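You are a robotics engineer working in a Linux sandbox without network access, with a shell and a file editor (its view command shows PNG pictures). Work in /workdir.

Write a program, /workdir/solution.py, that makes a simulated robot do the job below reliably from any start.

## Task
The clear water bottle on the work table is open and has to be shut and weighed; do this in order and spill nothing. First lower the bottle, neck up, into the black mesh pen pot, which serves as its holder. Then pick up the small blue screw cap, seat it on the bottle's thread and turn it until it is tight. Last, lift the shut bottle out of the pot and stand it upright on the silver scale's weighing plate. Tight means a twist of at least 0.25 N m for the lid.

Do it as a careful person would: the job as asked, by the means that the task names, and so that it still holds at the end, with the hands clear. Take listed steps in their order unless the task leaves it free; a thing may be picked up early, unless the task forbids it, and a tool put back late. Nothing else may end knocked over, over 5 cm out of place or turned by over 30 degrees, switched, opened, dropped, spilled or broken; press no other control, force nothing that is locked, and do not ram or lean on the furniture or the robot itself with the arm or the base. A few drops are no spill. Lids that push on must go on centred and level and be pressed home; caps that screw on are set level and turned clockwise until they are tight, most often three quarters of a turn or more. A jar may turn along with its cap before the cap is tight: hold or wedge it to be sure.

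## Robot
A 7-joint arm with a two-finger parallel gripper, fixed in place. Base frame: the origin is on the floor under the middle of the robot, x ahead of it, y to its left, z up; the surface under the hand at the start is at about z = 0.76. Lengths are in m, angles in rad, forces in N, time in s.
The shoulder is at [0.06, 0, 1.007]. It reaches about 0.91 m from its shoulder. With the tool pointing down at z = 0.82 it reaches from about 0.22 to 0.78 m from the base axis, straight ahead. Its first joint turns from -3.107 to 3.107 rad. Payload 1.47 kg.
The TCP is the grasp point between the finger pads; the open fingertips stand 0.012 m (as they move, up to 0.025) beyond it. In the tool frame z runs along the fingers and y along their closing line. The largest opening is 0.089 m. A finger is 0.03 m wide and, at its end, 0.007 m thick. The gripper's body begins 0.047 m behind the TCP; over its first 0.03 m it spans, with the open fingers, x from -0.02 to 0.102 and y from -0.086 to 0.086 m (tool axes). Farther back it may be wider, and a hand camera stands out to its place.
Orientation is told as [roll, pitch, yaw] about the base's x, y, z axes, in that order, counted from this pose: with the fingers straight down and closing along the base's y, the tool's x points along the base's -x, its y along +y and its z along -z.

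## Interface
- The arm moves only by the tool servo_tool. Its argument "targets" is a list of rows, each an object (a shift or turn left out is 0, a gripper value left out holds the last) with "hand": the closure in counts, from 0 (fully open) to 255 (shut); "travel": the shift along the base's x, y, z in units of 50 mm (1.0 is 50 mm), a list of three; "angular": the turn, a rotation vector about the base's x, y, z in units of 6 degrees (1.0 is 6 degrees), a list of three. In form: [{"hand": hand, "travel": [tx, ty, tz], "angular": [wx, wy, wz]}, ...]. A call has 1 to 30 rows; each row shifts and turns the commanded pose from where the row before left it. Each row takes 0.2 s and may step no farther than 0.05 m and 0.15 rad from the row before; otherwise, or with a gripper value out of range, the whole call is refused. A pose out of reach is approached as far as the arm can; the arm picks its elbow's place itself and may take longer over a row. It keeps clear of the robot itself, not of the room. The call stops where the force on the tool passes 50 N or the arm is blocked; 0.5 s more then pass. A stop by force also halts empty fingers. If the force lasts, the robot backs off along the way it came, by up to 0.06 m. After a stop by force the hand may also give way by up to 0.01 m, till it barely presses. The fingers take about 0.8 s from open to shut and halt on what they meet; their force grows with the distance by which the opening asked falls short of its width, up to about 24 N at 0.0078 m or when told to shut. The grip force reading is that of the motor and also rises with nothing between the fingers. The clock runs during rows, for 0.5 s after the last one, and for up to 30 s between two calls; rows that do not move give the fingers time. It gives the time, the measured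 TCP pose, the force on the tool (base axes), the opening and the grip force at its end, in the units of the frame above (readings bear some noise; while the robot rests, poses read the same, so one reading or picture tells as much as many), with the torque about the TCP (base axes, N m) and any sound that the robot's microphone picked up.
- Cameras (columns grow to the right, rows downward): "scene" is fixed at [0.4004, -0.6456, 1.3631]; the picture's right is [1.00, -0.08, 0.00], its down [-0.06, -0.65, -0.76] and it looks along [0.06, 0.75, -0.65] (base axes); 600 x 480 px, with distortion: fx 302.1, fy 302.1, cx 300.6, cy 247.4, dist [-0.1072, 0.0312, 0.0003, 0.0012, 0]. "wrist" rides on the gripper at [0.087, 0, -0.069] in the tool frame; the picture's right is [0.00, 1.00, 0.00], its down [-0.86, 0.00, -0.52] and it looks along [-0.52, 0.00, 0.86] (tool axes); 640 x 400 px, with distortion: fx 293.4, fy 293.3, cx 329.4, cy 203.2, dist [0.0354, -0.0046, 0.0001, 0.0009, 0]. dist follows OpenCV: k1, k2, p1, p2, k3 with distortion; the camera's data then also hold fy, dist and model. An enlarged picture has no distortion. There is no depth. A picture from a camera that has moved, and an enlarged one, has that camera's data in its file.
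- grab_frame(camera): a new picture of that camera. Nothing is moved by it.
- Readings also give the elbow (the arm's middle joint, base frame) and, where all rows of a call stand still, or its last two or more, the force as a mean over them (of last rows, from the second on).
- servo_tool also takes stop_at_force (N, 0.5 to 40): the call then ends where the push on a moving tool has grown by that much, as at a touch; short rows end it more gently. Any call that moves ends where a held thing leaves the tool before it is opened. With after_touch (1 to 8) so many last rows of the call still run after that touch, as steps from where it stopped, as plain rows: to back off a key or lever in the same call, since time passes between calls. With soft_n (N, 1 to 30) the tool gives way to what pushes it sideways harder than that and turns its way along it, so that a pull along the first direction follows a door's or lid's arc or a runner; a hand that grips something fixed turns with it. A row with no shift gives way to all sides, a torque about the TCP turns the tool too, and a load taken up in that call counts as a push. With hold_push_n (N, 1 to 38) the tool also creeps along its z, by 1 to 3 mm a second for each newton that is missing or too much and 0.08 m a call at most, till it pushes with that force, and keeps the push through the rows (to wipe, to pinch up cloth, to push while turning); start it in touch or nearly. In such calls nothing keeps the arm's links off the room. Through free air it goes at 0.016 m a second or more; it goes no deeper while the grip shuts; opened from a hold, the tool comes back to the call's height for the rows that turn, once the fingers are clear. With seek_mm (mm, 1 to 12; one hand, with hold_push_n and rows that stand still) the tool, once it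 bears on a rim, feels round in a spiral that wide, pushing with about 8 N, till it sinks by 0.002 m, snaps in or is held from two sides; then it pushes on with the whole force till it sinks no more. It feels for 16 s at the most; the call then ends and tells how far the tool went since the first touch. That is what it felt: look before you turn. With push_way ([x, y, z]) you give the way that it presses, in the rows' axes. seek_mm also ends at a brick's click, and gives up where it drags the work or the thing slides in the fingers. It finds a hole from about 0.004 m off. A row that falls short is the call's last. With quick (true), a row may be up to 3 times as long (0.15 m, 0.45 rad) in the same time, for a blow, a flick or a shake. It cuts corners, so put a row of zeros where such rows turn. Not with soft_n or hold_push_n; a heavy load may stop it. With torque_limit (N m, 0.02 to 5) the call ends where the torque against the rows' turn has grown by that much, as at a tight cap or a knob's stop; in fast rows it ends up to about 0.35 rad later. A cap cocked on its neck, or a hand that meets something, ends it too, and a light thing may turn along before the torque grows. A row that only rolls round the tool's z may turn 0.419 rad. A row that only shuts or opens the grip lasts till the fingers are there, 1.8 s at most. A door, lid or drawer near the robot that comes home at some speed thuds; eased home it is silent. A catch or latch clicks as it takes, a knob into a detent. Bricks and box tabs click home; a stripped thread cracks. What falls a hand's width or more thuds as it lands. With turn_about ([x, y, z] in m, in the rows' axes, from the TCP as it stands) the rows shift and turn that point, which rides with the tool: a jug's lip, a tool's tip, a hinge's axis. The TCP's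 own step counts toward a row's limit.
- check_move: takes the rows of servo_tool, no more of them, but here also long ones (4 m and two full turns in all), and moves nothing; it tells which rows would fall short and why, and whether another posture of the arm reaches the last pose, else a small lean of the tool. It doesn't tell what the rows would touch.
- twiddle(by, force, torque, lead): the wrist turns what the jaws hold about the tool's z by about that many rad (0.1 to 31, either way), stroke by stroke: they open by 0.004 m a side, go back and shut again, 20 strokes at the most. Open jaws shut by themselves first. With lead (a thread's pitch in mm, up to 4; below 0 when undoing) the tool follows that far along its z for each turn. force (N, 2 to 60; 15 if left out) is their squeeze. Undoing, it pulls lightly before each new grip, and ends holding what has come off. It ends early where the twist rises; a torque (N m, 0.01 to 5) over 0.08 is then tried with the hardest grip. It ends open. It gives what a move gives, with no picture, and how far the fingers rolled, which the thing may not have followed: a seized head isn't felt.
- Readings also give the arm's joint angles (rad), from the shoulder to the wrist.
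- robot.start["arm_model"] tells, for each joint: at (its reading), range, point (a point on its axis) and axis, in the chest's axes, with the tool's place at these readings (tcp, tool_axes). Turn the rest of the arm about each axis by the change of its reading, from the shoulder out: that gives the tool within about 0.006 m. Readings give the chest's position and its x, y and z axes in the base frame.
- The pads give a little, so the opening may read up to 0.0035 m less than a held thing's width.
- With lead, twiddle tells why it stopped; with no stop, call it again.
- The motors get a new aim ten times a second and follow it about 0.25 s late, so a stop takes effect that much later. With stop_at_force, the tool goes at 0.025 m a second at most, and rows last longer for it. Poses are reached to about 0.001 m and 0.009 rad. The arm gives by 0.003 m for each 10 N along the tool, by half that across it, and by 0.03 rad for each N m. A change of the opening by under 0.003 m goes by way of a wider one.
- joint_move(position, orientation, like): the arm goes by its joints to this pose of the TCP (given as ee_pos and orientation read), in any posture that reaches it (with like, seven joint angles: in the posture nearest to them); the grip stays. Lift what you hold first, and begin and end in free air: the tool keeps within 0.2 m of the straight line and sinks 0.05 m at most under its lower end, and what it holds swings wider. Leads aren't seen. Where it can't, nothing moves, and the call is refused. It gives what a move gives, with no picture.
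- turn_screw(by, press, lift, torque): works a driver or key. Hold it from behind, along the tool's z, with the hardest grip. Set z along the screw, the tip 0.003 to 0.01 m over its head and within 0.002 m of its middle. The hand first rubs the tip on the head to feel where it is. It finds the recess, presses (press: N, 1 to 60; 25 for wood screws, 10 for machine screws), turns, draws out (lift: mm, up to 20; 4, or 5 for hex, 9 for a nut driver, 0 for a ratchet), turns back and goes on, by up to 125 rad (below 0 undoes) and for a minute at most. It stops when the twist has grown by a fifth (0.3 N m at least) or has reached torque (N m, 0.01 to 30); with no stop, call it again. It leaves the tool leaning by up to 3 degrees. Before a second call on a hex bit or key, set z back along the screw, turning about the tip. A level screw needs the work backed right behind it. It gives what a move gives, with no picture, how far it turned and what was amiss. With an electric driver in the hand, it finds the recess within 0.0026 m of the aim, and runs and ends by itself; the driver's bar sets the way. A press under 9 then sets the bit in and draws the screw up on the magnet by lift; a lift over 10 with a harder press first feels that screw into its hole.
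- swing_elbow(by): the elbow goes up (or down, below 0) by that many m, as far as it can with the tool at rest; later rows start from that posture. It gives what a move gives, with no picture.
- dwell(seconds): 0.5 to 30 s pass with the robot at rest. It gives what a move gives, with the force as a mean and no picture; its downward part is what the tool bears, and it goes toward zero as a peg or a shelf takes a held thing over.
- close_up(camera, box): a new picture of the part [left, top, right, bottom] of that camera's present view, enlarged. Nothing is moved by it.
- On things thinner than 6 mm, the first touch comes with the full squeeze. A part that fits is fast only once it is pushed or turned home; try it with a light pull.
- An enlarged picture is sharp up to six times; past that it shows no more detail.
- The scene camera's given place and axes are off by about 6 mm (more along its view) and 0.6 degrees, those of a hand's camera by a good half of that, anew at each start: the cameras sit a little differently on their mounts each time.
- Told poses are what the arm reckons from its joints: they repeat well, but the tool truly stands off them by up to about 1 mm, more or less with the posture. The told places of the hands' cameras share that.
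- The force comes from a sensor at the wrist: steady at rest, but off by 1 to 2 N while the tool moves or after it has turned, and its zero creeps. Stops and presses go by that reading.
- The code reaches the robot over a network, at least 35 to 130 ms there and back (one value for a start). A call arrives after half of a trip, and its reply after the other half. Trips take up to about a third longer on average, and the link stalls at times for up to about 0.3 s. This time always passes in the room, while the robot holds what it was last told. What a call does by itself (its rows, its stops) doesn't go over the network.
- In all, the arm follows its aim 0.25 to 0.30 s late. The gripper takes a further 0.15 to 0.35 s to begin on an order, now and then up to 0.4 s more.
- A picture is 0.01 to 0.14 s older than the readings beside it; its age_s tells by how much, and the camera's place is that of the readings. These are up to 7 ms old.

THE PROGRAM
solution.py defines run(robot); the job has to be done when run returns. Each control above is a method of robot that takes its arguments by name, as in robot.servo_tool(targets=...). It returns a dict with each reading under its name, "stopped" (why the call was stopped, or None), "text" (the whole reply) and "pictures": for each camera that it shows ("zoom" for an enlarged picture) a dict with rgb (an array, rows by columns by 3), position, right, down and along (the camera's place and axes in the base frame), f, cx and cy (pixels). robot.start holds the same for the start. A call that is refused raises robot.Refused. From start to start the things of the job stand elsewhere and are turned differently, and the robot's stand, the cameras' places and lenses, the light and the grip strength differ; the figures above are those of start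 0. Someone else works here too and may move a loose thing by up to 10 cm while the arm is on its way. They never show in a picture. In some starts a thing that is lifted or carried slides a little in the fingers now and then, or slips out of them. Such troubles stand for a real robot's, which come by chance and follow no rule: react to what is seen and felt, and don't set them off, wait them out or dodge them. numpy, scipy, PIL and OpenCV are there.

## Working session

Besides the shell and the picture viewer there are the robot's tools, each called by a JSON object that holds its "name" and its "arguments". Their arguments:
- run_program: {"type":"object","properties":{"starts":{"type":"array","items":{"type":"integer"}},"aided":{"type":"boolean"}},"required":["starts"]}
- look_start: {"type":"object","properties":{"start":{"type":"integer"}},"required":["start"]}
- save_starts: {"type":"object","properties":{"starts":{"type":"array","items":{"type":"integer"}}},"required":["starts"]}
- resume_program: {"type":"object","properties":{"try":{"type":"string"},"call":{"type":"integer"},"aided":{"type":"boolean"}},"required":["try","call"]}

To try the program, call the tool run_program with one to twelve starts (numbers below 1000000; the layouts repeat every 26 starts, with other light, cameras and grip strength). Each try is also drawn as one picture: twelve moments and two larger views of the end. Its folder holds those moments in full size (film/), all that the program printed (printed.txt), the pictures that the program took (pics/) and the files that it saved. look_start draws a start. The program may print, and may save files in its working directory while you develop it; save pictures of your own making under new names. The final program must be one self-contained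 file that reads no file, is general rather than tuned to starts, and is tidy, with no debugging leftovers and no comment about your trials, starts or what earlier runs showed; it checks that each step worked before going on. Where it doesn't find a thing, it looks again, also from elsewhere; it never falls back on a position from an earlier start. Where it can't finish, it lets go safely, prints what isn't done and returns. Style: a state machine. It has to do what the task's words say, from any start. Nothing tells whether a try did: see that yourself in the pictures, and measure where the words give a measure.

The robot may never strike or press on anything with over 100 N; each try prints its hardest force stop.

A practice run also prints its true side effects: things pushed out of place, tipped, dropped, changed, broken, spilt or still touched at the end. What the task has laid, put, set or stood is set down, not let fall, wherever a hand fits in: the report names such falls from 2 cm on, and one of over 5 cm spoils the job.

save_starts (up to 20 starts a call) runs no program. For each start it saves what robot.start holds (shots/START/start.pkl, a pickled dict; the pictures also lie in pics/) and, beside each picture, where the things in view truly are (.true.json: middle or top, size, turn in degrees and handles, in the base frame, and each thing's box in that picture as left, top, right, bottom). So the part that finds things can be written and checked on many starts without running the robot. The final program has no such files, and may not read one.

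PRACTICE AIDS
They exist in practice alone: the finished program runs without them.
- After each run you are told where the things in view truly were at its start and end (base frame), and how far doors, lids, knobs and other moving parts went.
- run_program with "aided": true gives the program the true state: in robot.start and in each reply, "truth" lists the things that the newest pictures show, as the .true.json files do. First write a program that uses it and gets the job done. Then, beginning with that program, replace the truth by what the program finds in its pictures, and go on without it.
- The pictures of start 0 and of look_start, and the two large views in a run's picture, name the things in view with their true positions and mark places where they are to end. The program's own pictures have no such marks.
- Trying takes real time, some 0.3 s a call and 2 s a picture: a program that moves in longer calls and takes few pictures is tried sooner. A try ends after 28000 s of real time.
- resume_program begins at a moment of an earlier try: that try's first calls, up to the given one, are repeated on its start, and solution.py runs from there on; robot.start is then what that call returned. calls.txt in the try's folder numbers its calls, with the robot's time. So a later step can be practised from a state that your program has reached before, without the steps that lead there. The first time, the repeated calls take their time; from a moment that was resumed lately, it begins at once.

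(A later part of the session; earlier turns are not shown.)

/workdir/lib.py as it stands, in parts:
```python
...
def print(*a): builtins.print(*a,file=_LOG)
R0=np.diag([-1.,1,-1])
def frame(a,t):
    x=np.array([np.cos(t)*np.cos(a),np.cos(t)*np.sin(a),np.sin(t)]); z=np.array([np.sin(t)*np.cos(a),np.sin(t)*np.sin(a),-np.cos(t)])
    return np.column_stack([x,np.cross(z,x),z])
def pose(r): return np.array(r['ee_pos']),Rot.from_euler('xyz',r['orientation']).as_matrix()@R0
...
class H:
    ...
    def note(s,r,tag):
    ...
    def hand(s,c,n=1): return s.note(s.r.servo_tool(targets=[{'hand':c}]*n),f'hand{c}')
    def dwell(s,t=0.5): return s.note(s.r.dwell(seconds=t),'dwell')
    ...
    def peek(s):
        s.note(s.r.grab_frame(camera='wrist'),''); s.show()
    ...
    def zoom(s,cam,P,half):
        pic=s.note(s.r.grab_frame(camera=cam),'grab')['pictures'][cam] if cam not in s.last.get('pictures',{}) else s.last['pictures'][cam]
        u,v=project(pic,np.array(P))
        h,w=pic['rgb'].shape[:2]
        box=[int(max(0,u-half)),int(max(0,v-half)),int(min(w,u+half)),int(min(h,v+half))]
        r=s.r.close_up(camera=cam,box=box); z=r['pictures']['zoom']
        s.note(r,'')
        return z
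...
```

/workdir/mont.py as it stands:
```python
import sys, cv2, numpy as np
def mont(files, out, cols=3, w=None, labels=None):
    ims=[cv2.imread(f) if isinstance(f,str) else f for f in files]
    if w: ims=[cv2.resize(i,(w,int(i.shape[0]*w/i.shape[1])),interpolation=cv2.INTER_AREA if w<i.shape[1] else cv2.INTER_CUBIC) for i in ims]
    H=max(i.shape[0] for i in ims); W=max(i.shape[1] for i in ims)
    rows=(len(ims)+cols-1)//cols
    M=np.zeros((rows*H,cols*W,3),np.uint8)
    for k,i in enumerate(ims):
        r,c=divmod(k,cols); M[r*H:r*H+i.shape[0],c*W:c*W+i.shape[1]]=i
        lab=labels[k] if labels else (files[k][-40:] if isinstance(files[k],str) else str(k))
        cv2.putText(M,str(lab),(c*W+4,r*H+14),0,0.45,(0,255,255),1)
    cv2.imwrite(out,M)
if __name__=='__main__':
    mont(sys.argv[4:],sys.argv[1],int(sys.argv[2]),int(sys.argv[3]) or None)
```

```bash
cd /workdir; d=$(ls -d runs/* | tail -1); echo $d; grep -e RES -e TRUE $d/log.txt | sed 's/; en pot[^;]*;/;/' | cut -c1-400
```

```text
runs/013_start0
   TRUE bottle [0.629, -0.11, 0.87] y-136.0 t0 ; lid [0.629, -0.111, 0.994] y64.0 t0
RES [1.5, 0] [   2.     0.  1003.8] [0.1, 0.0, 0.5] [0.63, -0.11, 0.87] [0.632, -0.111, 0.984]
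RES [1.0, 0] [   1.4   -0.1 1003.8] [0.0, 0.1, 0.5] [0.63, -0.11, 0.87] [0.631, -0.111, 0.983]
RES [0.5, 0] [   0.7   -1.1 1003.6] [0.0, -0.1, 0.7] [0.63, -0.11, 0.87] [0.63, -0.112, 0.984]
RES [-2, 0] [  -1.6   -1.  1003.7] [0.3, 0.0, 0.5] [0.629, -0.11, 0.87] [0.628, -0.112, 0.984]
RES [-1.5, 0] [  -2.1   -0.3 1003.6] [0.2, 0.1, 0.7] [0.629, -0.11, 0.87] [0.627, -0.111, 0.984]
RES [-1.0, 0] [  -0.5    0.  1002.9] [0.2, -0.1, 0.0] [0.629, -0.111, 0.87] [0.629, -0.111, 0.983]
RES [-0.5, 0] [ -0.3  -0.3 997.2] [-0.6, 0.0, -0.4] [0.629, -0.111, 0.871] [0.63, -0.111, 0.977]
RES [0, 2] [   0.1    1.9 1003.6] [0.2, -0.1, 0.5] [0.628, -0.111, 0.87] [0.63, -0.109, 0.983]
RES [0, 1.5] [   0.5    0.9 1003.3] [-0.2, 0.3, 0.5] [0.628, -0.111, 0.87] [0.63, -0.11, 0.983]
RES [0, 1] [   0.7    1.1 1003.3] [-0.3, 0.0, 0.7] [0.628, -0.111, 0.87] [0.63, -0.11, 0.983]
RES [0, -2] [   0.1   -2.5 1003.5] [0.0, -0.1, 0.8] [0.628, -0.111, 0.87] [0.63, -0.113, 0.983]
RES [0, -1.5] [   0.2   -1.  1003.7] [0.1, 0.1, 0.7] [0.628, -0.111, 0.87] [0.63, -0.112, 0.983]
RES [0, -1] [   0.3   -1.3 1003.5] [-0.2, -0.1, 0.7] [0.628, -0.111, 0.87] [0.63, -0.112, 0.983]
[RES seek] t=123.7 p=[ 0.6374 -0.1123  1.0037] o=[-0.003 -0.01  -0.929] F=[-1.   0.6  5.1] T=[0.03 0.08 0.01] w=0.0316 g=23.6 
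RES ['the tool went since the first touch: [0.0043, -0.0017, 0.0004]', 'chest position: [-0.0001, -0.0, 1.0069]', 'chest axes: [[1.0, 0.0, 0.0002], [0.0, 1.0, 0.0], [-0.0002, 0.0, 1.0]]']
   TRUE bottle [0.631, -0.112, 0.871] y-136.0 t1 ; lid [0.638, -0.113, 0.984] y64.0 t0
   TRUE bottle [0.629, -0.111, 0.87] y-136.0 t0 ; lid [0.638, -0.114, 0.999] y64.0 t1
[RES seek] t=145.8 p=[ 0.627  -0.1141  1.0039] o=[-0.002 -0.003 -0.931] F=[0.5 0.5 5. ] T=[-0.04 -0.03  0.  ] w=0.0316 g=24.2 
RES ['the tool went since the first touch: [-0.0016, -0.0051, 0.0001]', 'chest position: [-0.0001, -0.0, 1.0069]', 'chest axes: [[1.0, 0.0, 0.0001], [0.0, 1.0, 0.0], [-0.0001, 0.0, 1.0]]']
   TRUE bottle [0.628, -0.114, 0.871] y-136.0 t2 ; lid [0.627, -0.115, 0.984] y64.0 t0
   TRUE bottle [0.629, -0.111, 0.87] y-136.0 t0 ; lid [0.626, -0.114, 0.999] y64.0 t1
```

```bash
cd /workdir; cat >> lib.py <<'E'
Z=np.array([0,0,1.])
def turn(v): return Rot.from_rotvec(v).as_matrix()
class A(H):
    def sync(s): s.p,s.R=pose(s.last)
    def jm(s,p,R,like=None):
        r=H.jm(s,p,R,like); s.p,s.R=np.array(p,float),R; return r
    def path(s,poses,tag='mv',hand=None,**kw):
        for i in range(0,len(poses),30):
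            rows=[]; p0=s.p
            for p,R in poses[i:i+30]:
                row={'travel':((p-s.p)/.05).tolist(),'angular':(np.degrees(Rot.from_matrix(R@s.R.T).as_rotvec())/6).tolist()}
                if hand is not None: row['hand']=hand
                rows.append(row); s.p,s.R=p,R
            r=s.note(s.r.servo_tool(targets=rows,**kw),tag)
            if r['stopped']:
                if 'line' in r['stopped']:
                    u=(s.p-p0)/np.linalg.norm(s.p-p0); s.p=p0+u*((pose(r)[0]-p0)@u)
                else: s.sync()
                break
        return r
    def seg(s,p0,Ra,p,R,v=0.15,om=0.5,pivot=np.zeros(3),nmin=2):
        w=Rot.from_matrix(R@Ra.T).as_rotvec(); a=p0+Ra@pivot; b=p+R@pivot
        n=int(max(nmin,np.ceil(np.linalg.norm(p-p0)/v/.2),np.ceil(np.linalg.norm(w)/om/.2)))
        u=np.linspace(0,1,n+1)[1:]; u=0.4*u+0.6*(3*u*u-2*u**3)
        return [(a+(b-a)*k-turn(w*k)@Ra@pivot,turn(w*k)@Ra) for k in u]
    def mv(s,p=None,R=None,v=0.15,om=0.5,pivot=np.zeros(3),**kw):
        return s.path(s.seg(s.p,s.R,s.p if p is None else np.array(p,float),s.R if R is None else R,v,om,pivot),**kw)
    def err(s,tag=''):
        p,R=pose(s.last); print('ERR',tag,np.round((p-s.p)*1000,1),np.round(Rot.from_matrix(R@s.R.T).as_rotvec()*1000))
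E
cat > e8.py <<'E'
def run(robot):
    h=A(robot); h.peek(); p,R=pose(h.last); R=turn([0,0,-0.93])@R0
    N0=np.array([0.6289,-0.1105,0])
    h.jm(N0+Z*1.02,R); h.err('jm'); h.dwell(1); h.err('dw')
    for d in ([0,.01,0],[0,-.01,0],[.01,0,0],[-.01,0,0],[0,0.0005,0],[0,0.0005,0],[0,-0.001,0],[0,0,-.01],[0,0,.01]):
        h.mv(h.p+d,v=0.02); h.err(d); h.dwell(2); h.err('  dw')
    cap=np.array([0,0,0.0267])
    for e in ([0,0],[1.5,0],[0,1.5],[-1.5,0],[0,-1.5],[1.5,1.5],[-1.5,-1.5]):
        h.peek()
        N=N0+R@np.array([*e,0])*1e-3+Z*0.977
        def at(x,z,th):
            Rt=turn(R[:,1]*np.radians(th))@R
            return N+R[:,0]*x+Z*z-Rt@cap,Rt
        th=-8
        P=[at(0.004,0.006,th),at(0.004,0.0004,th),at(-0.002,0.0004,th),at(-0.002,-0.0022,0),at(0,-0.003,0)]
        print('low side check',(P[0][1]@np.array([1,0,0]))[2])
        for q in P: h.mv(*q,v=0.01,om=0.15,pivot=cap,tag='hook')
        h.peek()
        h.mv(h.p-Z*0.008,v=0.02,stop_at_force=3); print('RES',e,h.last['ee_pos']); h.peek()
        h.mv(h.p+Z*0.015,v=0.03)
E
cat lib.py e8.py > solution.py
```

```text
(no output)
```

{"name": "resume_program", "arguments": {"try": "006_start0", "call": 33, "aided": true}}

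```text
start 0: the program ran to its end; ended at 151 s after 91 calls; force stops 0; side effects: water/cap is still touched; picture: runs/014_start0/film.png
truly, at the start (base frame, m): water bottle middle [0.528, 0.033, 0.866], turned -120.0 degrees; pen pot middle [0.628, -0.111, 0.809], turned -57.0 degrees; kitchen scale pan top [0.343, -0.38, 0.778], turned -90.0 degrees; kitchen scale middle [0.325, -0.38, 0.769], turned -90.0 degrees; kitchen scale tare button middle [0.239, -0.435, 0.779], slid to -0.0 (shut 0.0, open 0.002)
truly, at the end (base frame, m): water bottle middle [0.627, -0.114, 0.87], turned -136.0 degrees; pen pot middle [0.628, -0.111, 0.809], turned -57.0 degrees; kitchen scale pan top [0.343, -0.38, 0.778], turned -90.0 degrees; lid middle [0.629, -0.113, 0.992], turned 63.0 degrees; kraft box right lid flap middle [0.634, 0.087, 0.827], turned to 77.0 degrees (shut 90.0, open 0.0); kraft box right side wall middle [0.635, 0.094, 0.801], turned to 90.0 degrees (shut 90.0, open 0.0); kraft box lid middle [0.634, 0.18, 0.843], turned to 90.6 degrees (shut 90.0, open 0.0); kraft box lid lip middle [0.572, 0.18, 0.824], turned to 79.0 degrees (shut 90.0, open 0.0); kraft box front wall middle [0.578, 0.18, 0.801], turned to 90.5 degrees (shut 90.0, open 0.0)
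truly, parts that move: kitchen scale tare button slides from 0 (shut) to 2 (open) mm: -0 at the start, -0 to -0 on the way, -0 at the end; kraft box right lid flap turns from 90 (shut) to 0 (open) degrees: 77 at the start, 77 to 77 on the way, 77 at the end; kraft box right side wall turns from 90 (shut) to 0 (open) degrees: 90 at the start, 90 to 90 on the way, 90 at the end; kraft box lid turns from 90 (shut) to 0 (open) degrees: 90.6 at the start, 90.6 to 90.6 on the way, 90.6 at the end; kraft box lid lip turns from 90 (shut) to 0 (open) degrees: 79 at the start, 79 to 79 on the way, 79 at the end; kraft box front wall turns from 90 (shut) to 0 (open) degrees: 90.5 at the start, 90.5 to 90.5 on the way, 90.5 at the end
```

```bash
cd /workdir; d=$(ls -d runs/* | tail -1); echo $d; grep -e ERR $d/log.txt; grep -e low $d/log.txt | head -1;  grep -e RES -e TRUE -e hook $d/log.txt | sed 's/; en pot[^;]*;/;/; s/ T=.*//; s/o=\[[^]]*\]//' | cut -c1-130 | head -66
```

```text
runs/014_start0
ERR jm [-0.3  0.2 -0.1] [-3.  1.  2.]
ERR dw [-0.2 -0.4 -0.2] [-3.  1. -0.]
ERR [0, 0.01, 0] [-0.3  0.  -0.1] [-3.  1. -0.]
ERR   dw [-0.3  0.3  0. ] [-3.  1. -0.]
ERR [0, -0.01, 0] [-0.1 -0.4 -0.3] [-3.  1. -0.]
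ERR   dw [-0.1 -0.1 -0.3] [-3.  1. -0.]
ERR [0.01, 0, 0] [-0.1 -0.1  0. ] [-3.  1. -0.]
ERR   dw [-0.3  0.  -0.1] [-3.  1. -0.]
ERR [-0.01, 0, 0] [ 0.4 -0.2 -0.2] [-2.  2.  0.]
ERR   dw [ 0.5 -0.1  0.3] [-3.  1. -0.]
ERR [0, 0.0005, 0] [ 0.5 -0.6  0.3] [-3.  1. -0.]
ERR   dw [ 0.5 -0.6  0.3] [-3.  1. -0.]
ERR [0, 0.0005, 0] [-0.4  0.   0.2] [-3.  1. -0.]
ERR   dw [-0.4 -0.1  0.1] [-3.  1. -0.]
ERR [0, -0.001, 0] [ 0.4 -0.3 -0.2] [-2.  2.  0.]
ERR   dw [ 0.4 -0.2  0. ] [-3.  1. -0.]
ERR [0, 0, -0.01] [ 0.5 -0.2  0. ] [-2.  2.  0.]
ERR   dw [ 0.4 -0.3  0.3] [-3.  1. -0.]
ERR [0, 0, 0.01] [ 0.  -0.2  0.5] [-3.  1. -0.]
ERR   dw [ 0.1 -0.1  0.2] [-3.  1. -0.]
low side check -0.1391731009600654
   TRUE bottle [0.629, -0.11, 0.87] y-136.0 t0 ; lid [0.629, -0.111, 0.994] y64.0 t0
   TRUE bottle [0.629, -0.11, 0.87] y-136.0 t0 ; lid [0.63, -0.111, 1.0] y64.0 t0
[hook] t=85.8 p=[ 0.6248 -0.1032  1.0092]  F=[ 0.  -0.1 -0.3]
[hook] t=87.0 p=[ 0.6235 -0.104   1.0033]  F=[ 0.   0.  -0.2]
[hook] t=88.4 p=[ 0.6276 -0.1091  1.0038]  F=[-0.1  0.4 -0.4]
[hook] t=90.0 p=[ 0.6297 -0.1115  1.0007]  F=[-0.4  0.2 -0.8]
[hook] t=91.0 p=[ 0.6287 -0.1103  1.001 ]  F=[-0.3 -0.2 -0.5]
   TRUE bottle [0.629, -0.11, 0.87] y-136.0 t0 ; lid [0.629, -0.111, 0.981] y64.0 t0
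RES [0, 0] [0.6287, -0.1103, 0.9972]
   TRUE bottle [0.629, -0.111, 0.87] y-136.0 t0 ; lid [0.629, -0.111, 0.977] y64.0 t0
   TRUE bottle [0.629, -0.111, 0.87] y-136.0 t0 ; lid [0.629, -0.111, 0.992] y64.0 t0
[hook] t=95.3 p=[ 0.623  -0.1026  1.0095]  F=[0.1 0.3 0.1]
[hook] t=96.5 p=[ 0.6232 -0.103   1.0035]  F=[-0.1  0.3 -0.3]
[hook] t=97.9 p=[ 0.6268 -0.108   1.0035]  F=[-0.1  0.6  0.1]
[hook] t=99.5 p=[ 0.629  -0.1109  1.0013]  F=[-0.2  0.4  0.1]
[hook] t=100.5 p=[ 0.6279 -0.1091  1.001 ]  F=[ 0.   0.1 -0.1]
   TRUE bottle [0.629, -0.111, 0.87] y-136.0 t0 ; lid [0.629, -0.11, 0.981] y64.0 t0
RES [1.5, 0] [0.628, -0.1095, 0.9971]
   TRUE bottle [0.628, -0.111, 0.871] y-136.0 t0 ; lid [0.629, -0.11, 0.977] y64.0 t0
   TRUE bottle [0.628, -0.111, 0.87] y-136.0 t0 ; lid [0.629, -0.11, 0.992] y64.0 t0
[hook] t=104.8 p=[ 0.6253 -0.1031  1.0098]  F=[ 0.  -0.1  0. ]
[hook] t=106.0 p=[ 0.6251 -0.1031  1.0035]  F=[-0.2  0.2  0.3]
[hook] t=107.4 p=[ 0.6287 -0.1087  1.0044]  F=[-0.5  0.4  1. ]
[hook] t=109.0 p=[ 0.6307 -0.1107  1.0038]  F=[-0.8  0.4  3. ]
[hook] t=110.0 p=[ 0.6303 -0.11    1.0037]  F=[-1.1  0.3  4.6]
   TRUE bottle [0.629, -0.111, 0.871] y-136.0 t0 ; lid [0.631, -0.111, 0.983] y64.0 t0
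RES [0, 1.5] [0.6299, -0.1102, 1.0037]
   TRUE bottle [0.629, -0.111, 0.871] y-136.0 t0 ; lid [0.63, -0.111, 0.983] y64.0 t0
   TRUE bottle [0.628, -0.111, 0.87] y-136.0 t0 ; lid [0.63, -0.11, 0.998] y64.0 t0
[hook] t=114.3 p=[ 0.6248 -0.1058  1.0089]  F=[-0.2  0.1  0.1]
[hook] t=115.5 p=[ 0.6248 -0.1055  1.003 ]  F=[-0.1 -0.1  0.1]
[hook] t=116.9 p=[ 0.6288 -0.1101  1.0031]  F=[-0.5  0.4  0. ]
[hook] t=118.5 p=[ 0.6309 -0.113   1.0008]  F=[-0.4  0.2  0.1]
[hook] t=119.6 p=[ 0.6299 -0.1115  1.001 ]  F=[-0.7  0.3  0.4]
   TRUE bottle [0.629, -0.112, 0.871] y-136.0 t0 ; lid [0.63, -0.112, 0.981] y64.0 t0
RES [-1.5, 0] [0.6298, -0.1119, 0.9973]
   TRUE bottle [0.63, -0.112, 0.871] y-135.0 t0 ; lid [0.63, -0.112, 0.977] y64.0 t0
   TRUE bottle [0.629, -0.112, 0.87] y-135.0 t0 ; lid [0.63, -0.112, 0.992] y64.0 t0
[hook] t=123.8 p=[ 0.6232 -0.1047  1.0095]  F=[0.5 0.3 0.1]
[hook] t=125.0 p=[ 0.6229 -0.1047  1.0032]  F=[0.2 0.1 0.1]
[hook] t=126.5 p=[ 0.626  -0.1101  1.0035]  F=[ 0.2  0.4 -0.1]
[hook] t=128.1 p=[ 0.6287 -0.1132  1.0008]  F=[ 0.2  0.5 -0.1]
[hook] t=129.1 p=[ 0.6272 -0.1111  1.0008]  F=[ 0.4 -0.2  0. ]
   TRUE bottle [0.629, -0.112, 0.871] y-135.0 t0 ; lid [0.628, -0.112, 0.98] y64.0 t0
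RES [0, -1.5] [0.6272, -0.111, 0.9972]
   TRUE bottle [0.627, -0.112, 0.871] y-136.0 t0 ; lid [0.628, -0.112, 0.977] y64.0 t0
   TRUE bottle [0.627, -0.112, 0.87] y-136.0 t0 ; lid [0.628, -0.111, 0.992] y64.0 t0
[hook] t=133.6 p=[ 0.6245 -0.1025  1.0091]  F=[ 0.1 -0.3  0.1]
[hook] t=134.8 p=[ 0.6244 -0.1028  1.0035]  F=[-0.1  0.   0.2]
[hook] t=136.2 p=[ 0.6279 -0.1072  1.0042]  F=[-0.9  0.2  2.1]
[hook] t=137.9 p=[ 0.63   -0.1094  1.0037]  F=[-1.   0.2  5.2]
[hook] t=138.9 p=[ 0.6293 -0.1087  1.0038]  F=[-1.  -0.5  4.1]
   TRUE bottle [0.628, -0.112, 0.871] y-136.0 t0 ; lid [0.63, -0.109, 0.983] y63.0 t0
RES [1.5, 1.5] [0.6292, -0.1088, 1.0038]
   TRUE bottle [0.628, -0.112, 0.871] y-136.0 t0 ; lid [0.63, -0.109, 0.984] y63.0 t0
   TRUE bottle [0.627, -0.112, 0.87] y-136.0 t0 ; lid [0.629, -0.109, 0.998] y63.0 t0
[hook] t=143.1 p=[ 0.6235 -0.1067  1.0088]  F=[-0.1  0.  -0.2]
[hook] t=144.3 p=[ 0.6235 -0.1069  1.003 ]  F=[-0.1  0.  -0.1]
[hook] t=145.7 p=[ 0.6277 -0.1112  1.0034]  F=[-0.4  0.7 -0.1]
[hook] t=147.3 p=[ 0.6296 -0.114   1.0009]  F=[-0.3  0.5 -0.2]
[hook] t=148.4 p=[ 0.6287 -0.113   1.0001]  F=[-0.3  0.4 -0.1]
   TRUE bottle [0.628, -0.113, 0.871] y-136.0 t0 ; lid [0.629, -0.114, 0.98] y63.0 t0
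RES [-1.5, -1.5] [0.6282, -0.113, 0.9974]
   TRUE bottle [0.628, -0.114, 0.871] y-136.0 t0 ; lid [0.629, -0.114, 0.977] y63.0 t0
```

```bash
cd /workdir; cat >> lib.py <<'E'
S=np.array([.06,0,1.007])
def az(P): return np.arctan2(P[1],P[0]-.06)
def stretch(p,R):
    z=R[:,2]; d=p-0.247*z-S; rad=np.array([*(p-S)[:2],0]); rad/=np.linalg.norm(rad)
    perp=d-(d@z)*z
    s=np.sign(perp@np.cross(np.cross(z,rad),z)) 
    return np.hypot(d@z,s*np.linalg.norm(perp)-0.076)
def arc(h,p,R,v=0.15,om=0.6,**kw):
    a0,a1=az(h.p),az(p); r0,r1=np.hypot(*(h.p-S)[:2]),np.hypot(*(p-S)[:2])
    L0=turn(-Z*a0)@h.R; L1=turn(-Z*a1)@R; w=Rot.from_matrix(L1@L0.T).as_rotvec()
    dist=np.linalg.norm([r1-r0,(a1-a0)*max(r0,r1),p[2]-h.p[2]]); ang=np.linalg.norm(w)+abs(a1-a0)
    n=int(max(2,np.ceil(dist/v/.2),np.ceil(ang/om/.2*1.2)))
    u=np.linspace(0,1,n+1)[1:]; u=0.4*u+0.6*(3*u*u-2*u**3); out=[]
    for k in u:
        a=a0+(a1-a0)*k; r=r0+(r1-r0)*k
        out.append((np.array([.06+r*np.cos(a),r*np.sin(a),h.p[2]+(p[2]-h.p[2])*k]),turn(Z*a)@turn(w*k)@L0))
    return h.path(out,**kw)
def press2(h,pivot,ref,Rref,Ft,n=7):
    for k in range(n):
        p,R=pose(h.last); F=np.array(h.last['contact_force'])
        dF=np.clip(Ft-F[2],-15,12)
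        d=(ref-(p+R@pivot))*[1,1,0]
        w=Rot.from_matrix(Rref@R.T).as_rotvec()
        if abs(dF)<1.5 and np.linalg.norm(d)<0.0008 and np.linalg.norm(w)<0.008: break
        Rn=turn(w)@h.R
        h.mv(h.p+h.R@pivot+d-Z*dF*0.00075-Rn@pivot,Rn,v=0.02,pivot=pivot,tag='press')
E
cat > e9.py <<'E'
def run(robot):
    h=A(robot); h.sync(); h.verbose=True
    T=lambda n: np.array(h.truth[n].get('centre',h.truth[n].get('top')))*[1,1,0]
    B,P,K=T('water bottle'),T('pen pot'),T('kitchen scale pan')
    def lean(pts,phi=0):
        for t in np.radians(np.arange(0,70,2)):
            if all(stretch(X-frame(az(X)+phi,t)@[0,0,.025],frame(az(X)+phi,t))<0.632 for X in pts): return t
    t=max(np.radians(10),lean([B+Z*1.07,P+Z*1.07])); print('tilt',np.degrees(t))
    a=az((B+K)/2); h.jm([.06+.42*np.cos(a),.42*np.sin(a),1.25],frame(a,.5),like=[a,0,0,1.5,0,1.2,0]); h.peek()
    C=T('lid')
    def at(X,a,t,E): R=frame(a,t); return X-R@E,R
    E=np.array([-.012*np.sin(t),0,.025])
    arc(h,*at(B+Z*1.02,az(B),t,E),hand=100); h.mv(h.p-Z*0.071,v=0.08); h.hand(255)
    h.mv(h.p+Z*0.115,v=0.06); h.peek()
    arc(h,*at(P+Z*1.064,az(P),t,E),v=0.1); h.peek()
    h.mv(h.p-Z*0.12,v=0.05,stop_at_force=5); h.peek()
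    if (h.p+h.R@E)[2]>0.96: return
    h.hand(100); h.mv(h.p+Z*0.08); h.peek()
    N=T('water bottle'); phi=np.radians(35)
    t=lean([N+Z*1.0],phi); print('cap tilt',np.degrees(t))
    x0=-0.015*np.sin(t); E=np.array([x0,0,.0247]); ze=0.002+(x0+0.015)*np.sin(t)
    arc(h,*at(C+Z*1.03,az(C),t,E)); h.mv(*at(C+Z*(0.76+ze),az(C),t,E),v=0.12); h.hand(255)
    cap=h.R.T@(C+Z*0.76-h.p)
    h.mv(h.p+Z*0.25,v=0.12); h.peek()
    a=az(N)+phi
    arc(h,*at(N+Z*1.0,a,t,cap)); h.peek(); h.zoom('wrist',N+Z*.99,70)
    X=np.array([np.cos(a),np.sin(a),0]); th=np.radians(14)
    for x,z,tt in ((-.004,.007,th),(-.004,.0005,th),(.002,.0005,th),(.002,-.003,0),(0,-.0035,0)):
        h.mv(*at(N+X*x+Z*(0.977+z),a,t+tt,cap),v=0.01,om=0.2,pivot=cap,tag='hook')
    h.mv(h.p-Z*0.008,v=0.02,stop_at_force=3); h.peek(); zc=(h.p+h.R@cap)[2]; print('seat',zc)
    if zc>0.974: return
    for k in range(8):
        h.mv(*at(N+Z*(zc-0.007),az(N)+phi,t,cap),v=0.02)
        h.mv(*at(N+Z*(zc-0.0076),az(N)-phi,t,cap),om=0.35,pivot=cap,torque_limit=0.085,tag='turn'); h.peek()
        if h.last['stopped']: break
        zc-=0.0006
        h.mv(*at(N+Z*zc,az(N)-phi,t,cap),v=0.02); h.hand(130)
        h.mv(*at(N+Z*zc,az(N)+phi,t,cap),om=0.55,pivot=cap); h.hand(255)
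    h.hand(130); h.mv(h.p+Z*0.025); h.peek(); N=T('lid')
    tip=np.array([-0.014 if t>0.02 else 0,0,0.0254]); a=az(N)+0.2
    h.mv(*at(N+Z*0.99,a,t,tip),hand=200); h.hand(200)
    h.mv(h.p-Z*0.02,v=0.02,stop_at_force=3); print('tip z',(h.p+h.R@tip)); h.zoom('scene',N+Z*.98,25)
    press2(h,tip,N,frame(a,t),44); h.peek()
    Rz=turn(-Z*0.4); c=N+Z*0.98
    h.path([(c+turn(-Z*k)@(h.p-c),turn(-Z*k)@h.R) for k in np.arange(1,14)*0.03],torque_limit=0.45,tag='tighten'); h.peek(); h.zoom('scene',N+Z*.98,25)
E
cat lib.py e9.py > solution.py
```

```text
(no output)
```

{"name": "run_program", "arguments": {"starts": [20,13], "aided": true}}

```text
start 20: the program ran to its end; ended at 102 s after 67 calls; force stops 0; side effects: water/cap is still touched; picture: runs/015_start20/film.png
truly, at the start (base frame, m): water bottle middle [0.047, 0.555, 0.866], turned 78.0 degrees; pen pot middle [0.205, 0.744, 0.809], turned 152.0 degrees; kitchen scale pan top [0.537, 0.518, 0.778], turned 0.0 degrees; lid middle [0.257, 0.43, 0.766], turned 0.0 degrees; kraft box right lip tab middle [0.064, 0.763, 0.821], turned to 90.0 degrees (shut 90.0, open 0.0); kraft box lid lip middle [-0.023, 0.747, 0.824], turned to 79.0 degrees (shut 90.0, open 0.0)
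truly, at the end (base frame, m): water bottle middle [0.204, 0.746, 0.87], turned 50.0 degrees; pen pot middle [0.205, 0.744, 0.809], turned 151.0 degrees; kitchen scale pan top [0.537, 0.518, 0.778], turned 0.0 degrees; lid middle [0.203, 0.746, 0.975], turned -164.0 degrees; kraft box right lid flap middle [0.069, 0.809, 0.827], turned to 77.0 degrees (shut 90.0, open 0.0); kraft box right lip tab middle [0.064, 0.763, 0.821], turned to 90.0 degrees (shut 90.0, open 0.0); kraft box right side wall middle [0.063, 0.81, 0.801], turned to 90.0 degrees (shut 90.0, open 0.0); kraft box lid middle [-0.023, 0.809, 0.843], turned to 90.6 degrees (shut 90.0, open 0.0); kraft box lid lip middle [-0.023, 0.747, 0.824], turned to 79.0 degrees (shut 90.0, open 0.0); kraft box front wall middle [-0.023, 0.753, 0.801], turned to 90.5 degrees (shut 90.0, open 0.0); kraft box left lip tab middle [-0.11, 0.763, 0.821], turned to 90.0 degrees (shut 90.0, open 0.0); kraft box left lid flap middle [-0.115, 0.809, 0.827], turned to 77.0 degrees (shut 90.0, open 0.0)
truly, parts that move: kraft box right lip tab turns from 90 (shut) to 0 (open) degrees: 90 at the start, 90 to 90 on the way, 90 at the end; kraft box lid lip turns from 90 (shut) to 0 (open) degrees: 79 at the start, 79 to 79 on the way, 79 at the end; kraft box front wall turns from 90 (shut) to 0 (open) degrees: 90.5 at the start, 90.5 to 90.5 on the way, 90.5 at the end; kraft box lid turns from 90 (shut) to 0 (open) degrees: 90.6 at the start, 90.6 to 90.6 on the way, 90.6 at the end; kraft box right lid flap turns from 90 (shut) to 0 (open) degrees: 77 at the start, 77 to 77 on the way, 77 at the end; kraft box right side wall turns from 90 (shut) to 0 (open) degrees: 90 at the start, 90 to 90 on the way, 90 at the end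; kraft box left lid flap turns from 90 (shut) to 0 (open) degrees: 77 at the start, 77 to 77 on the way, 77 at the end; kitchen scale tare button slides from 0 (shut) to 2 (open) mm: -0 at the start, -0 to -0 on the way, -0 at the end

start 13: the program crashed; ended at 2 s after 2 calls; force stops 0; side effects: none; picture: runs/015_start13/film.png
truly, at the start (base frame, m): water bottle middle [0.178, 0.815, 0.866], turned -21.0 degrees; pen pot middle [0.265, 0.599, 0.809], turned -20.0 degrees; kitchen scale pan top [0.545, 0.568, 0.778], turned 0.0 degrees
truly, at the end (base frame, m): water bottle middle [0.178, 0.815, 0.866], turned -21.0 degrees; pen pot middle [0.265, 0.599, 0.809], turned -20.0 degrees; kitchen scale pan top [0.545, 0.568, 0.778], turned 0.0 degrees
Traceback (most recent call last):
  File "solution.py", line 142, in run
    C=T('lid')
  File "solution.py", line 135, in <lambda>
    T=lambda n: np.array(h.truth[n].get('centre',h.truth[n].get('top')))*[1,1,0]
                         ~~~~~~~^^^
KeyError: 'lid'
```

```bash
cd /workdir; d=$(ls -d runs/*start20 | tail -1); echo $d; grep -v "stopped in" $d/log.txt | sed 's/o=\[[^]]*\]//; s/  */ /g' | cut -c1-170
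```

```text
runs/015_start20
[start] t=0.0 p=[0.1382 0.4686 1.1232] F=[0. 0. 0.] T=[0. 0. 0.] w=0.0889 g=0.1 
tilt 28.0
[jm] t=2.7 p=[0.2271 0.3852 1.2507] F=[ 0.4 -0.3 -0.5] T=[0.07 0.03 0.03] w=0.0889 g=0.1 q=[ 1.12 -0.48 0.03 1.86 0.02 1.26 -0.01] 
 TRUE bottle [0.047, 0.555, 0.866] y78.0 t0 ; en pot [0.205, 0.744, 0.809] y152.0 t0 ; lid [0.257, 0.43, 0.766] y0.0 t0
[mv] t=5.8 p=[0.0464 0.5486 1.0446] F=[ 0.1 -0.4 0. ] T=[0.06 0.01 0.02] w=0.0539 g=0.0 q=[ 1.29 -0.1 0.3 2.11 0.05 0.65 -0.03] 
[mv] t=7.3 p=[0.0475 0.5484 0.9741] F=[ 0.3 -0.5 0. ] T=[0.07 0.04 0.02] w=0.0539 g=0.2 q=[ 1.27 -0.02 0.32 2.24 0.02 0.44 -0.01] 
[hand255] t=8.7 p=[0.0474 0.5482 0.9739] F=[ 0.3 -0.4 0.2] T=[0.02 0.06 0.02] w=0.0252 g=27.9 q=[ 1.27 -0.02 0.32 2.24 0.02 0.44 -0.01] 
[mv] t=11.3 p=[0.047 0.5484 1.0886] F=[ 0.2 -0.3 -4.1] T=[0.01 0.03 0.01] w=0.0252 g=28.4 q=[ 1.26 -0.13 0.32 2.01 0.06 0.77 -0.04] 
 TRUE bottle [0.047, 0.556, 0.981] y78.0 t1 ; en pot [0.205, 0.744, 0.809] y152.0 t0 ; lid [0.257, 0.43, 0.766] y0.0 t0
[mv] t=14.5 p=[0.203 0.7376 1.0877] F=[ 0.2 0.1 -4.2] T=[-0.02 0.04 0.03] w=0.0252 g=28.7 q=[ 1.29 0.67 0.16 0.94 -0.13 1.05 0.05] 
 TRUE bottle [0.205, 0.745, 0.98] y65.0 t1 ; en pot [0.205, 0.744, 0.809] y152.0 t0 ; lid [0.257, 0.43, 0.766] y0.0 t0
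[mv] t=20.1 p=[0.2042 0.7375 0.9781] F=[ 0.1 0.4 -2.1] T=[0.05 0.01 0. ] w=0.0252 g=28.0 q=[ 1.26 0.66 0.16 1.28 -0.15 0.72 0.08] STOP
 TRUE bottle [0.206, 0.745, 0.871] y65.0 t1 ; en pot [0.205, 0.744, 0.809] y152.0 t0 ; lid [0.257, 0.43, 0.766] y0.0 t0
[hand100] t=21.6 p=[0.2042 0.7375 0.9781] F=[ 0. -0.3 -0.1] T=[0.04 0. 0.01] w=0.0536 g=0.0 q=[ 1.26 0.66 0.16 1.28 -0.15 0.72 0.08] 
[mv] t=22.9 p=[0.2032 0.7373 1.0576] F=[-0.3 0.2 0.1] T=[-0.02 -0.04 -0.03] w=0.0536 g=0.1 q=[ 1.27 0.65 0.18 1.06 -0.14 0.95 0.06] 
 TRUE bottle [0.206, 0.746, 0.87] y65.0 t0 ; en pot [0.205, 0.744, 0.809] y152.0 t0 ; lid [0.257, 0.43, 0.766] y0.0 t0
cap tilt 26.0
[mv] t=25.9 p=[0.2553 0.425 1.0551] F=[ 0. -0.1 -0.1] T=[0.02 0. 0. ] w=0.0536 g=0.1 q=[ 1.06 -0.36 0.07 2.31 0.05 0.74 -0.04] 
[mv] t=28.9 p=[0.2549 0.4245 0.7911] F=[-0.1 -0.2 0.1] T=[ 0.02 -0.01 -0.01] w=0.0536 g=0.1 q=[ 1.14 0.21 -0.04 2.62 -0.14 -0.15 0.11] 
[hand255] t=30.8 p=[0.2553 0.4253 0.7914] F=[0. 0.1 0.1] T=[-0.02 0. -0.01] w=0.0315 g=27.7 q=[ 1.15 0.22 -0.04 2.62 -0.14 -0.15 0.11] 
[mv] t=33.6 p=[0.2556 0.425 1.0416] F=[ 0.1 0.1 -0.6] T=[ 0.03 -0.01 0. ] w=0.0315 g=27.6 q=[ 0.98 -0.36 0.15 2.35 0.09 0.7 -0.07] 
 TRUE bottle [0.206, 0.746, 0.87] y65.0 t0 ; en pot [0.205, 0.744, 0.809] y152.0 t0 ; lid [0.258, 0.429, 1.017] y0.0 t0
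[mv] t=36.8 p=[0.2081 0.7412 1.0313] F=[ 0.3 -0.2 0. ] T=[0.02 0.03 0.01] w=0.0315 g=27.5 q=[ 1.19 0.85 0.23 0.77 0.11 1.18 -0.7 ] 
 TRUE bottle [0.206, 0.746, 0.87] y65.0 t0 ; en pot [0.205, 0.744, 0.809] y152.0 t0 ; lid [0.206, 0.746, 1.007] y48.0 t0
[hook] t=39.8 p=[0.2128 0.731 1.0126] F=[ 0. -0.2 -0.1] T=[ 0.03 0.01 -0.01] w=0.0315 g=27.9 q=[ 1.01 0.64 0.38 1.31 0.34 0.72 -0.93] 
[hook] t=41.1 p=[0.2126 0.7311 1.0068] F=[-0.1 0.2 -0.1] T=[-0.01 -0.01 0. ] w=0.0315 g=27.8 q=[ 1. 0.64 0.39 1.33 0.35 0.7 -0.94] 
[hook] t=42.3 p=[0.2107 0.7367 1.0066] F=[ 0.1 -0.6 0.4] T=[-0.02 0. -0.01] w=0.0315 g=28.2 q=[ 1.01 0.66 0.38 1.3 0.34 0.7 -0.93] 
[hook] t=44.3 p=[0.2075 0.7432 1.0052] F=[-0.1 0. 0.2] T=[-0.06 0. 0.01] w=0.0315 g=28.1 q=[ 1.19 0.84 0.24 0.86 0.11 1.1 -0.71] 
[hook] t=45.3 p=[0.2079 0.7417 1.0047] F=[0.1 0. 0.1] T=[0. 0.01 0.01] w=0.0315 g=27.5 q=[ 1.18 0.83 0.24 0.88 0.12 1.09 -0.71] 
[mv] t=46.6 p=[0.2074 0.7411 1.0015] F=[-0.4 -0.3 0.8] T=[-0.05 0.02 0. ] w=0.0315 g=27.4 q=[ 1.18 0.82 0.24 0.9 0.12 1.08 -0.71] STOP
 TRUE bottle [0.206, 0.745, 0.87] y65.0 t0 ; en pot [0.205, 0.744, 0.809] y152.0 t0 ; lid [0.206, 0.745, 0.977] y48.0 t0
seat 0.9707242198545745
[mv] t=47.6 p=[0.2079 0.7412 1.0014] F=[-1.2 -1.2 7.2] T=[-0.22 0.18 -0.01] w=0.0315 g=27.6 q=[ 1.18 0.82 0.24 0.9 0.12 1.07 -0.72] 
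[turn] t=53.8 p=[0.2016 0.7443 1.0009] F=[-0.5 0.1 5. ] T=[0.32 0.17 0.04] w=0.0315 g=28.1 q=[ 1.58 0.81 -0.24 0.93 -0.12 1.04 0.72] 
 TRUE bottle [0.206, 0.747, 0.871] y64.0 t1 ; en pot [0.205, 0.744, 0.809] y151.0 t0 ; lid [0.205, 0.748, 0.976] y-22.0 t1
[mv] t=55.6 p=[0.2031 0.7422 1.0012] F=[-0.4 0.7 -0.9] T=[0.33 0.16 0.03] w=0.0315 g=28.2 q=[ 1.57 0.81 -0.24 0.92 -0.12 1.06 0.71] 
[hand130] t=57.5 p=[0.2027 0.7427 1.0013] F=[ 0. -0.1 -0.1] T=[ 0.03 -0.01 0. ] w=0.0437 g=0.1 q=[ 1.57 0.83 -0.24 0.9 -0.12 1.08 0.71] 
[mv] t=60.5 p=[0.2079 0.741 1.0013] F=[-0.2 -0.2 0.1] T=[ 0.03 -0.03 -0.02] w=0.0437 g=0.1 q=[ 1.16 0.82 0.27 0.91 0.09 1.07 -0.7 ] 
[hand255] t=61.9 p=[0.2082 0.7411 1.0013] F=[ 0.3 -0.2 0.1] T=[0.06 0.02 0.01] w=0.0311 g=27.7 q=[ 1.16 0.83 0.27 0.9 0.09 1.08 -0.7 ] 
[mv] t=62.9 p=[0.2077 0.741 1.0013] F=[ 0.1 -0.6 6.8] T=[-0.19 0.26 0.05] w=0.0311 g=28.3 q=[ 1.16 0.82 0.27 0.91 0.09 1.07 -0.7 ] 
[turn] t=68.2 p=[0.2046 0.7424 1.0006] F=[ 1.3 -1.7 5.5] T=[-0.08 -0.1 0.03] w=0.0311 g=27.6 q=[ 1.58 0.82 -0.26 0.92 -0.11 1.06 0.71] 
 TRUE bottle [0.206, 0.741, 0.871] y58.0 t1 ; en pot [0.205, 0.744, 0.809] y151.0 t0 ; lid [0.205, 0.742, 0.976] y-93.0 t1
[mv] t=70.0 p=[0.2025 0.7426 1.0008] F=[ 0.4 -0.7 -0.1] T=[-0.02 -0.19 -0.01] w=0.0315 g=28.2 q=[ 1.58 0.83 -0.26 0.9 -0.11 1.08 0.71] 
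[hand130] t=72.0 p=[0.2023 0.7429 1.0012] F=[ 0.1 -0.3 0. ] T=[0.03 0.01 0.02] w=0.0437 g=0.0 q=[ 1.58 0.83 -0.25 0.89 -0.11 1.08 0.71] 
[mv] t=75.0 p=[0.2088 0.7416 1.002 ] F=[-0.2 -0.2 -0.3] T=[-0.01 0. 0. ] w=0.0437 g=0.2 q=[ 1.17 0.83 0.26 0.89 0.1 1.08 -0.7 ] 
[hand255] t=76.7 p=[0.2084 0.7415 1.0015] F=[-0.2 -0.2 0.6] T=[ 0.02 -0.01 0. ] w=0.0311 g=27.9 q=[ 1.17 0.83 0.26 0.89 0.1 1.08 -0.71] 
[mv] t=77.7 p=[0.2078 0.7415 1.0013] F=[-0.6 -1.4 7.4] T=[-0.12 -0.02 0. ] w=0.0311 g=28.4 q=[ 1.17 0.82 0.26 0.9 0.1 1.07 -0.71] 
[turn] t=82.4 p=[0.2052 0.7413 1.0007] F=[-0.4 -0.5 0.1] T=[-0.01 -0.14 -0.02] w=0.0311 g=27.5 q=[ 1.47 0.7 -0.11 1.12 -0.04 0.88 0.26] STOP
 TRUE bottle [0.205, 0.745, 0.871] y50.0 t1 ; en pot [0.205, 0.744, 0.809] y151.0 t0 ; lid [0.206, 0.745, 0.975] y-141.0 t1
[hand130] t=83.6 p=[0.2049 0.7417 1.0006] F=[0.2 0. 0. ] T=[0.02 0.02 0.02] w=0.043 g=0.1 q=[ 1.47 0.7 -0.11 1.11 -0.04 0.88 0.26] 
[mv] t=84.6 p=[0.2048 0.7417 1.0253] F=[-0.2 0.5 -0.4] T=[-0.04 -0.03 -0.04] w=0.043 g=0.0 q=[ 1.46 0.71 -0.11 1.04 -0.04 0.95 0.25] 
 TRUE bottle [0.204, 0.745, 0.87] y50.0 t0 ; en pot [0.205, 0.744, 0.809] y151.0 t0 ; lid [0.204, 0.746, 0.975] y-141.0 t0
[mv] t=86.2 p=[0.2038 0.7477 1.0192] F=[0. 0. 0.] T=[0.01 0. 0. ] w=0.0192 g=0.0 q=[ 1.31 0.74 0.08 1. 0.05 0.96 -0.25] 
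[hand200] t=87.0 p=[0.2038 0.7477 1.0194] F=[0.1 0.2 0.2] T=[-0.03 0. 0. ] w=0.0192 g=0.1 q=[ 1.31 0.74 0.08 1. 0.05 0.96 -0.25] 
[mv] t=88.6 p=[0.2036 0.748 1.0102] F=[0.1 0.1 0.4] T=[0.01 0.01 0. ] w=0.0192 g=0.0 q=[ 1.31 0.74 0.08 1.03 0.05 0.93 -0.25] STOP
tip z [0.204 0.746 0.9812]
[press] t=89.9 p=[0.204 0.7479 1.0098] F=[-0.3 0.2 8.2] T=[-0.01 -0.02 0. ] w=0.0192 g=0.0 q=[ 1.31 0.74 0.08 1.03 0.05 0.92 -0.24] 
[press] t=91.1 p=[0.2039 0.7484 1.0094] F=[-0.1 -1. 16. ] T=[-0.03 0.02 0.02] w=0.0196 g=0.5 q=[ 1.31 0.73 0.08 1.05 0.06 0.9 -0.24] 
[press] t=92.3 p=[0.204 0.7477 1.0091] F=[-0.3 0.2 22.8] T=[-0.01 0.02 0. ] w=0.0199 g=1.4 q=[ 1.31 0.73 0.09 1.04 0.05 0.92 -0.25] 
[press] t=94.8 p=[0.205 0.7489 1.0101] F=[ 0.1 -0.9 2.5] T=[ 0.05 -0.02 0. ] w=0.0227 g=1.0 q=[ 1.3 0.74 0.09 1.03 0.05 0.92 -0.25] STOP
[press] t=96.0 p=[0.2038 0.7482 1.0097] F=[ 0.1 -0.2 8.8] T=[-0.01 0.03 0.01] w=0.0192 g=0.2 q=[ 1.31 0.73 0.09 1.06 0.04 0.9 -0.24] 
 stops so far: 1
[press] t=97.2 p=[0.204 0.7486 1.0094] F=[ 0.1 -0.4 16. ] T=[-0.01 0.01 0.02] w=0.0192 g=0.2 q=[ 1.31 0.74 0.09 1.03 0.04 0.92 -0.24] 
 stops so far: 1
[press] t=98.3 p=[0.2043 0.7484 1.0092] F=[-0.1 -0.2 23.4] T=[-0.01 0.02 0.02] w=0.0196 g=1.1 q=[ 1.3 0.73 0.09 1.05 0.05 0.91 -0.24] 
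 stops so far: 1
 TRUE bottle [0.204, 0.746, 0.87] y50.0 t0 ; en pot [0.206, 0.744, 0.809] y151.0 t0 ; lid [0.204, 0.746, 0.975] y-141.0 t0
[tighten] t=101.6 p=[0.2048 0.7485 1.0092] F=[ 0.9 -0.6 23.7] T=[-0.07 -0.07 0.04] w=0.0196 g=1.4 q=[ 1.45 0.73 -0.08 1.05 -0.04 0.9 0.23] 
 stops so far: 1
 TRUE bottle [0.204, 0.746, 0.87] y50.0 t0 ; en pot [0.205, 0.744, 0.809] y151.0 t0 ; lid [0.203, 0.746, 0.975] y-164.0 t0
```

```bash
cd /workdir; grep -A1 "t=94.8" runs/015_start20/log.txt | cut -c1-250; grep -A1 "t=82.4" runs/015_start20/log.txt | tail -1; grep -e " 88.6 s" -e " 92.3 s" -e " 46.6 s" runs/015_start20/calls.txt; python3 mont.py v/m1.png 3 500 runs/015_start20/pics/*zoom.png
```

```text
[press] t=94.8 p=[0.205  0.7489 1.0101] o=[ 0.002  0.463 -1.559] F=[ 0.1 -0.9  2.5] T=[ 0.05 -0.02  0.  ] w=0.0227 g=1.0 q=[ 1.3   0.74  0.09  1.03  0.05  0.92 -0.25] STOP
      stops so far: 1 | stopped in row 3: the arm was blocked; the commanded pose is now the measured one
      stopped in row 13: the torque grew by the amount asked; the commanded pose is now the measured one
29 46.6 s servo_tool
30 46.6 s grab_frame
53 88.6 s servo_tool
58 92.3 s servo_tool
```

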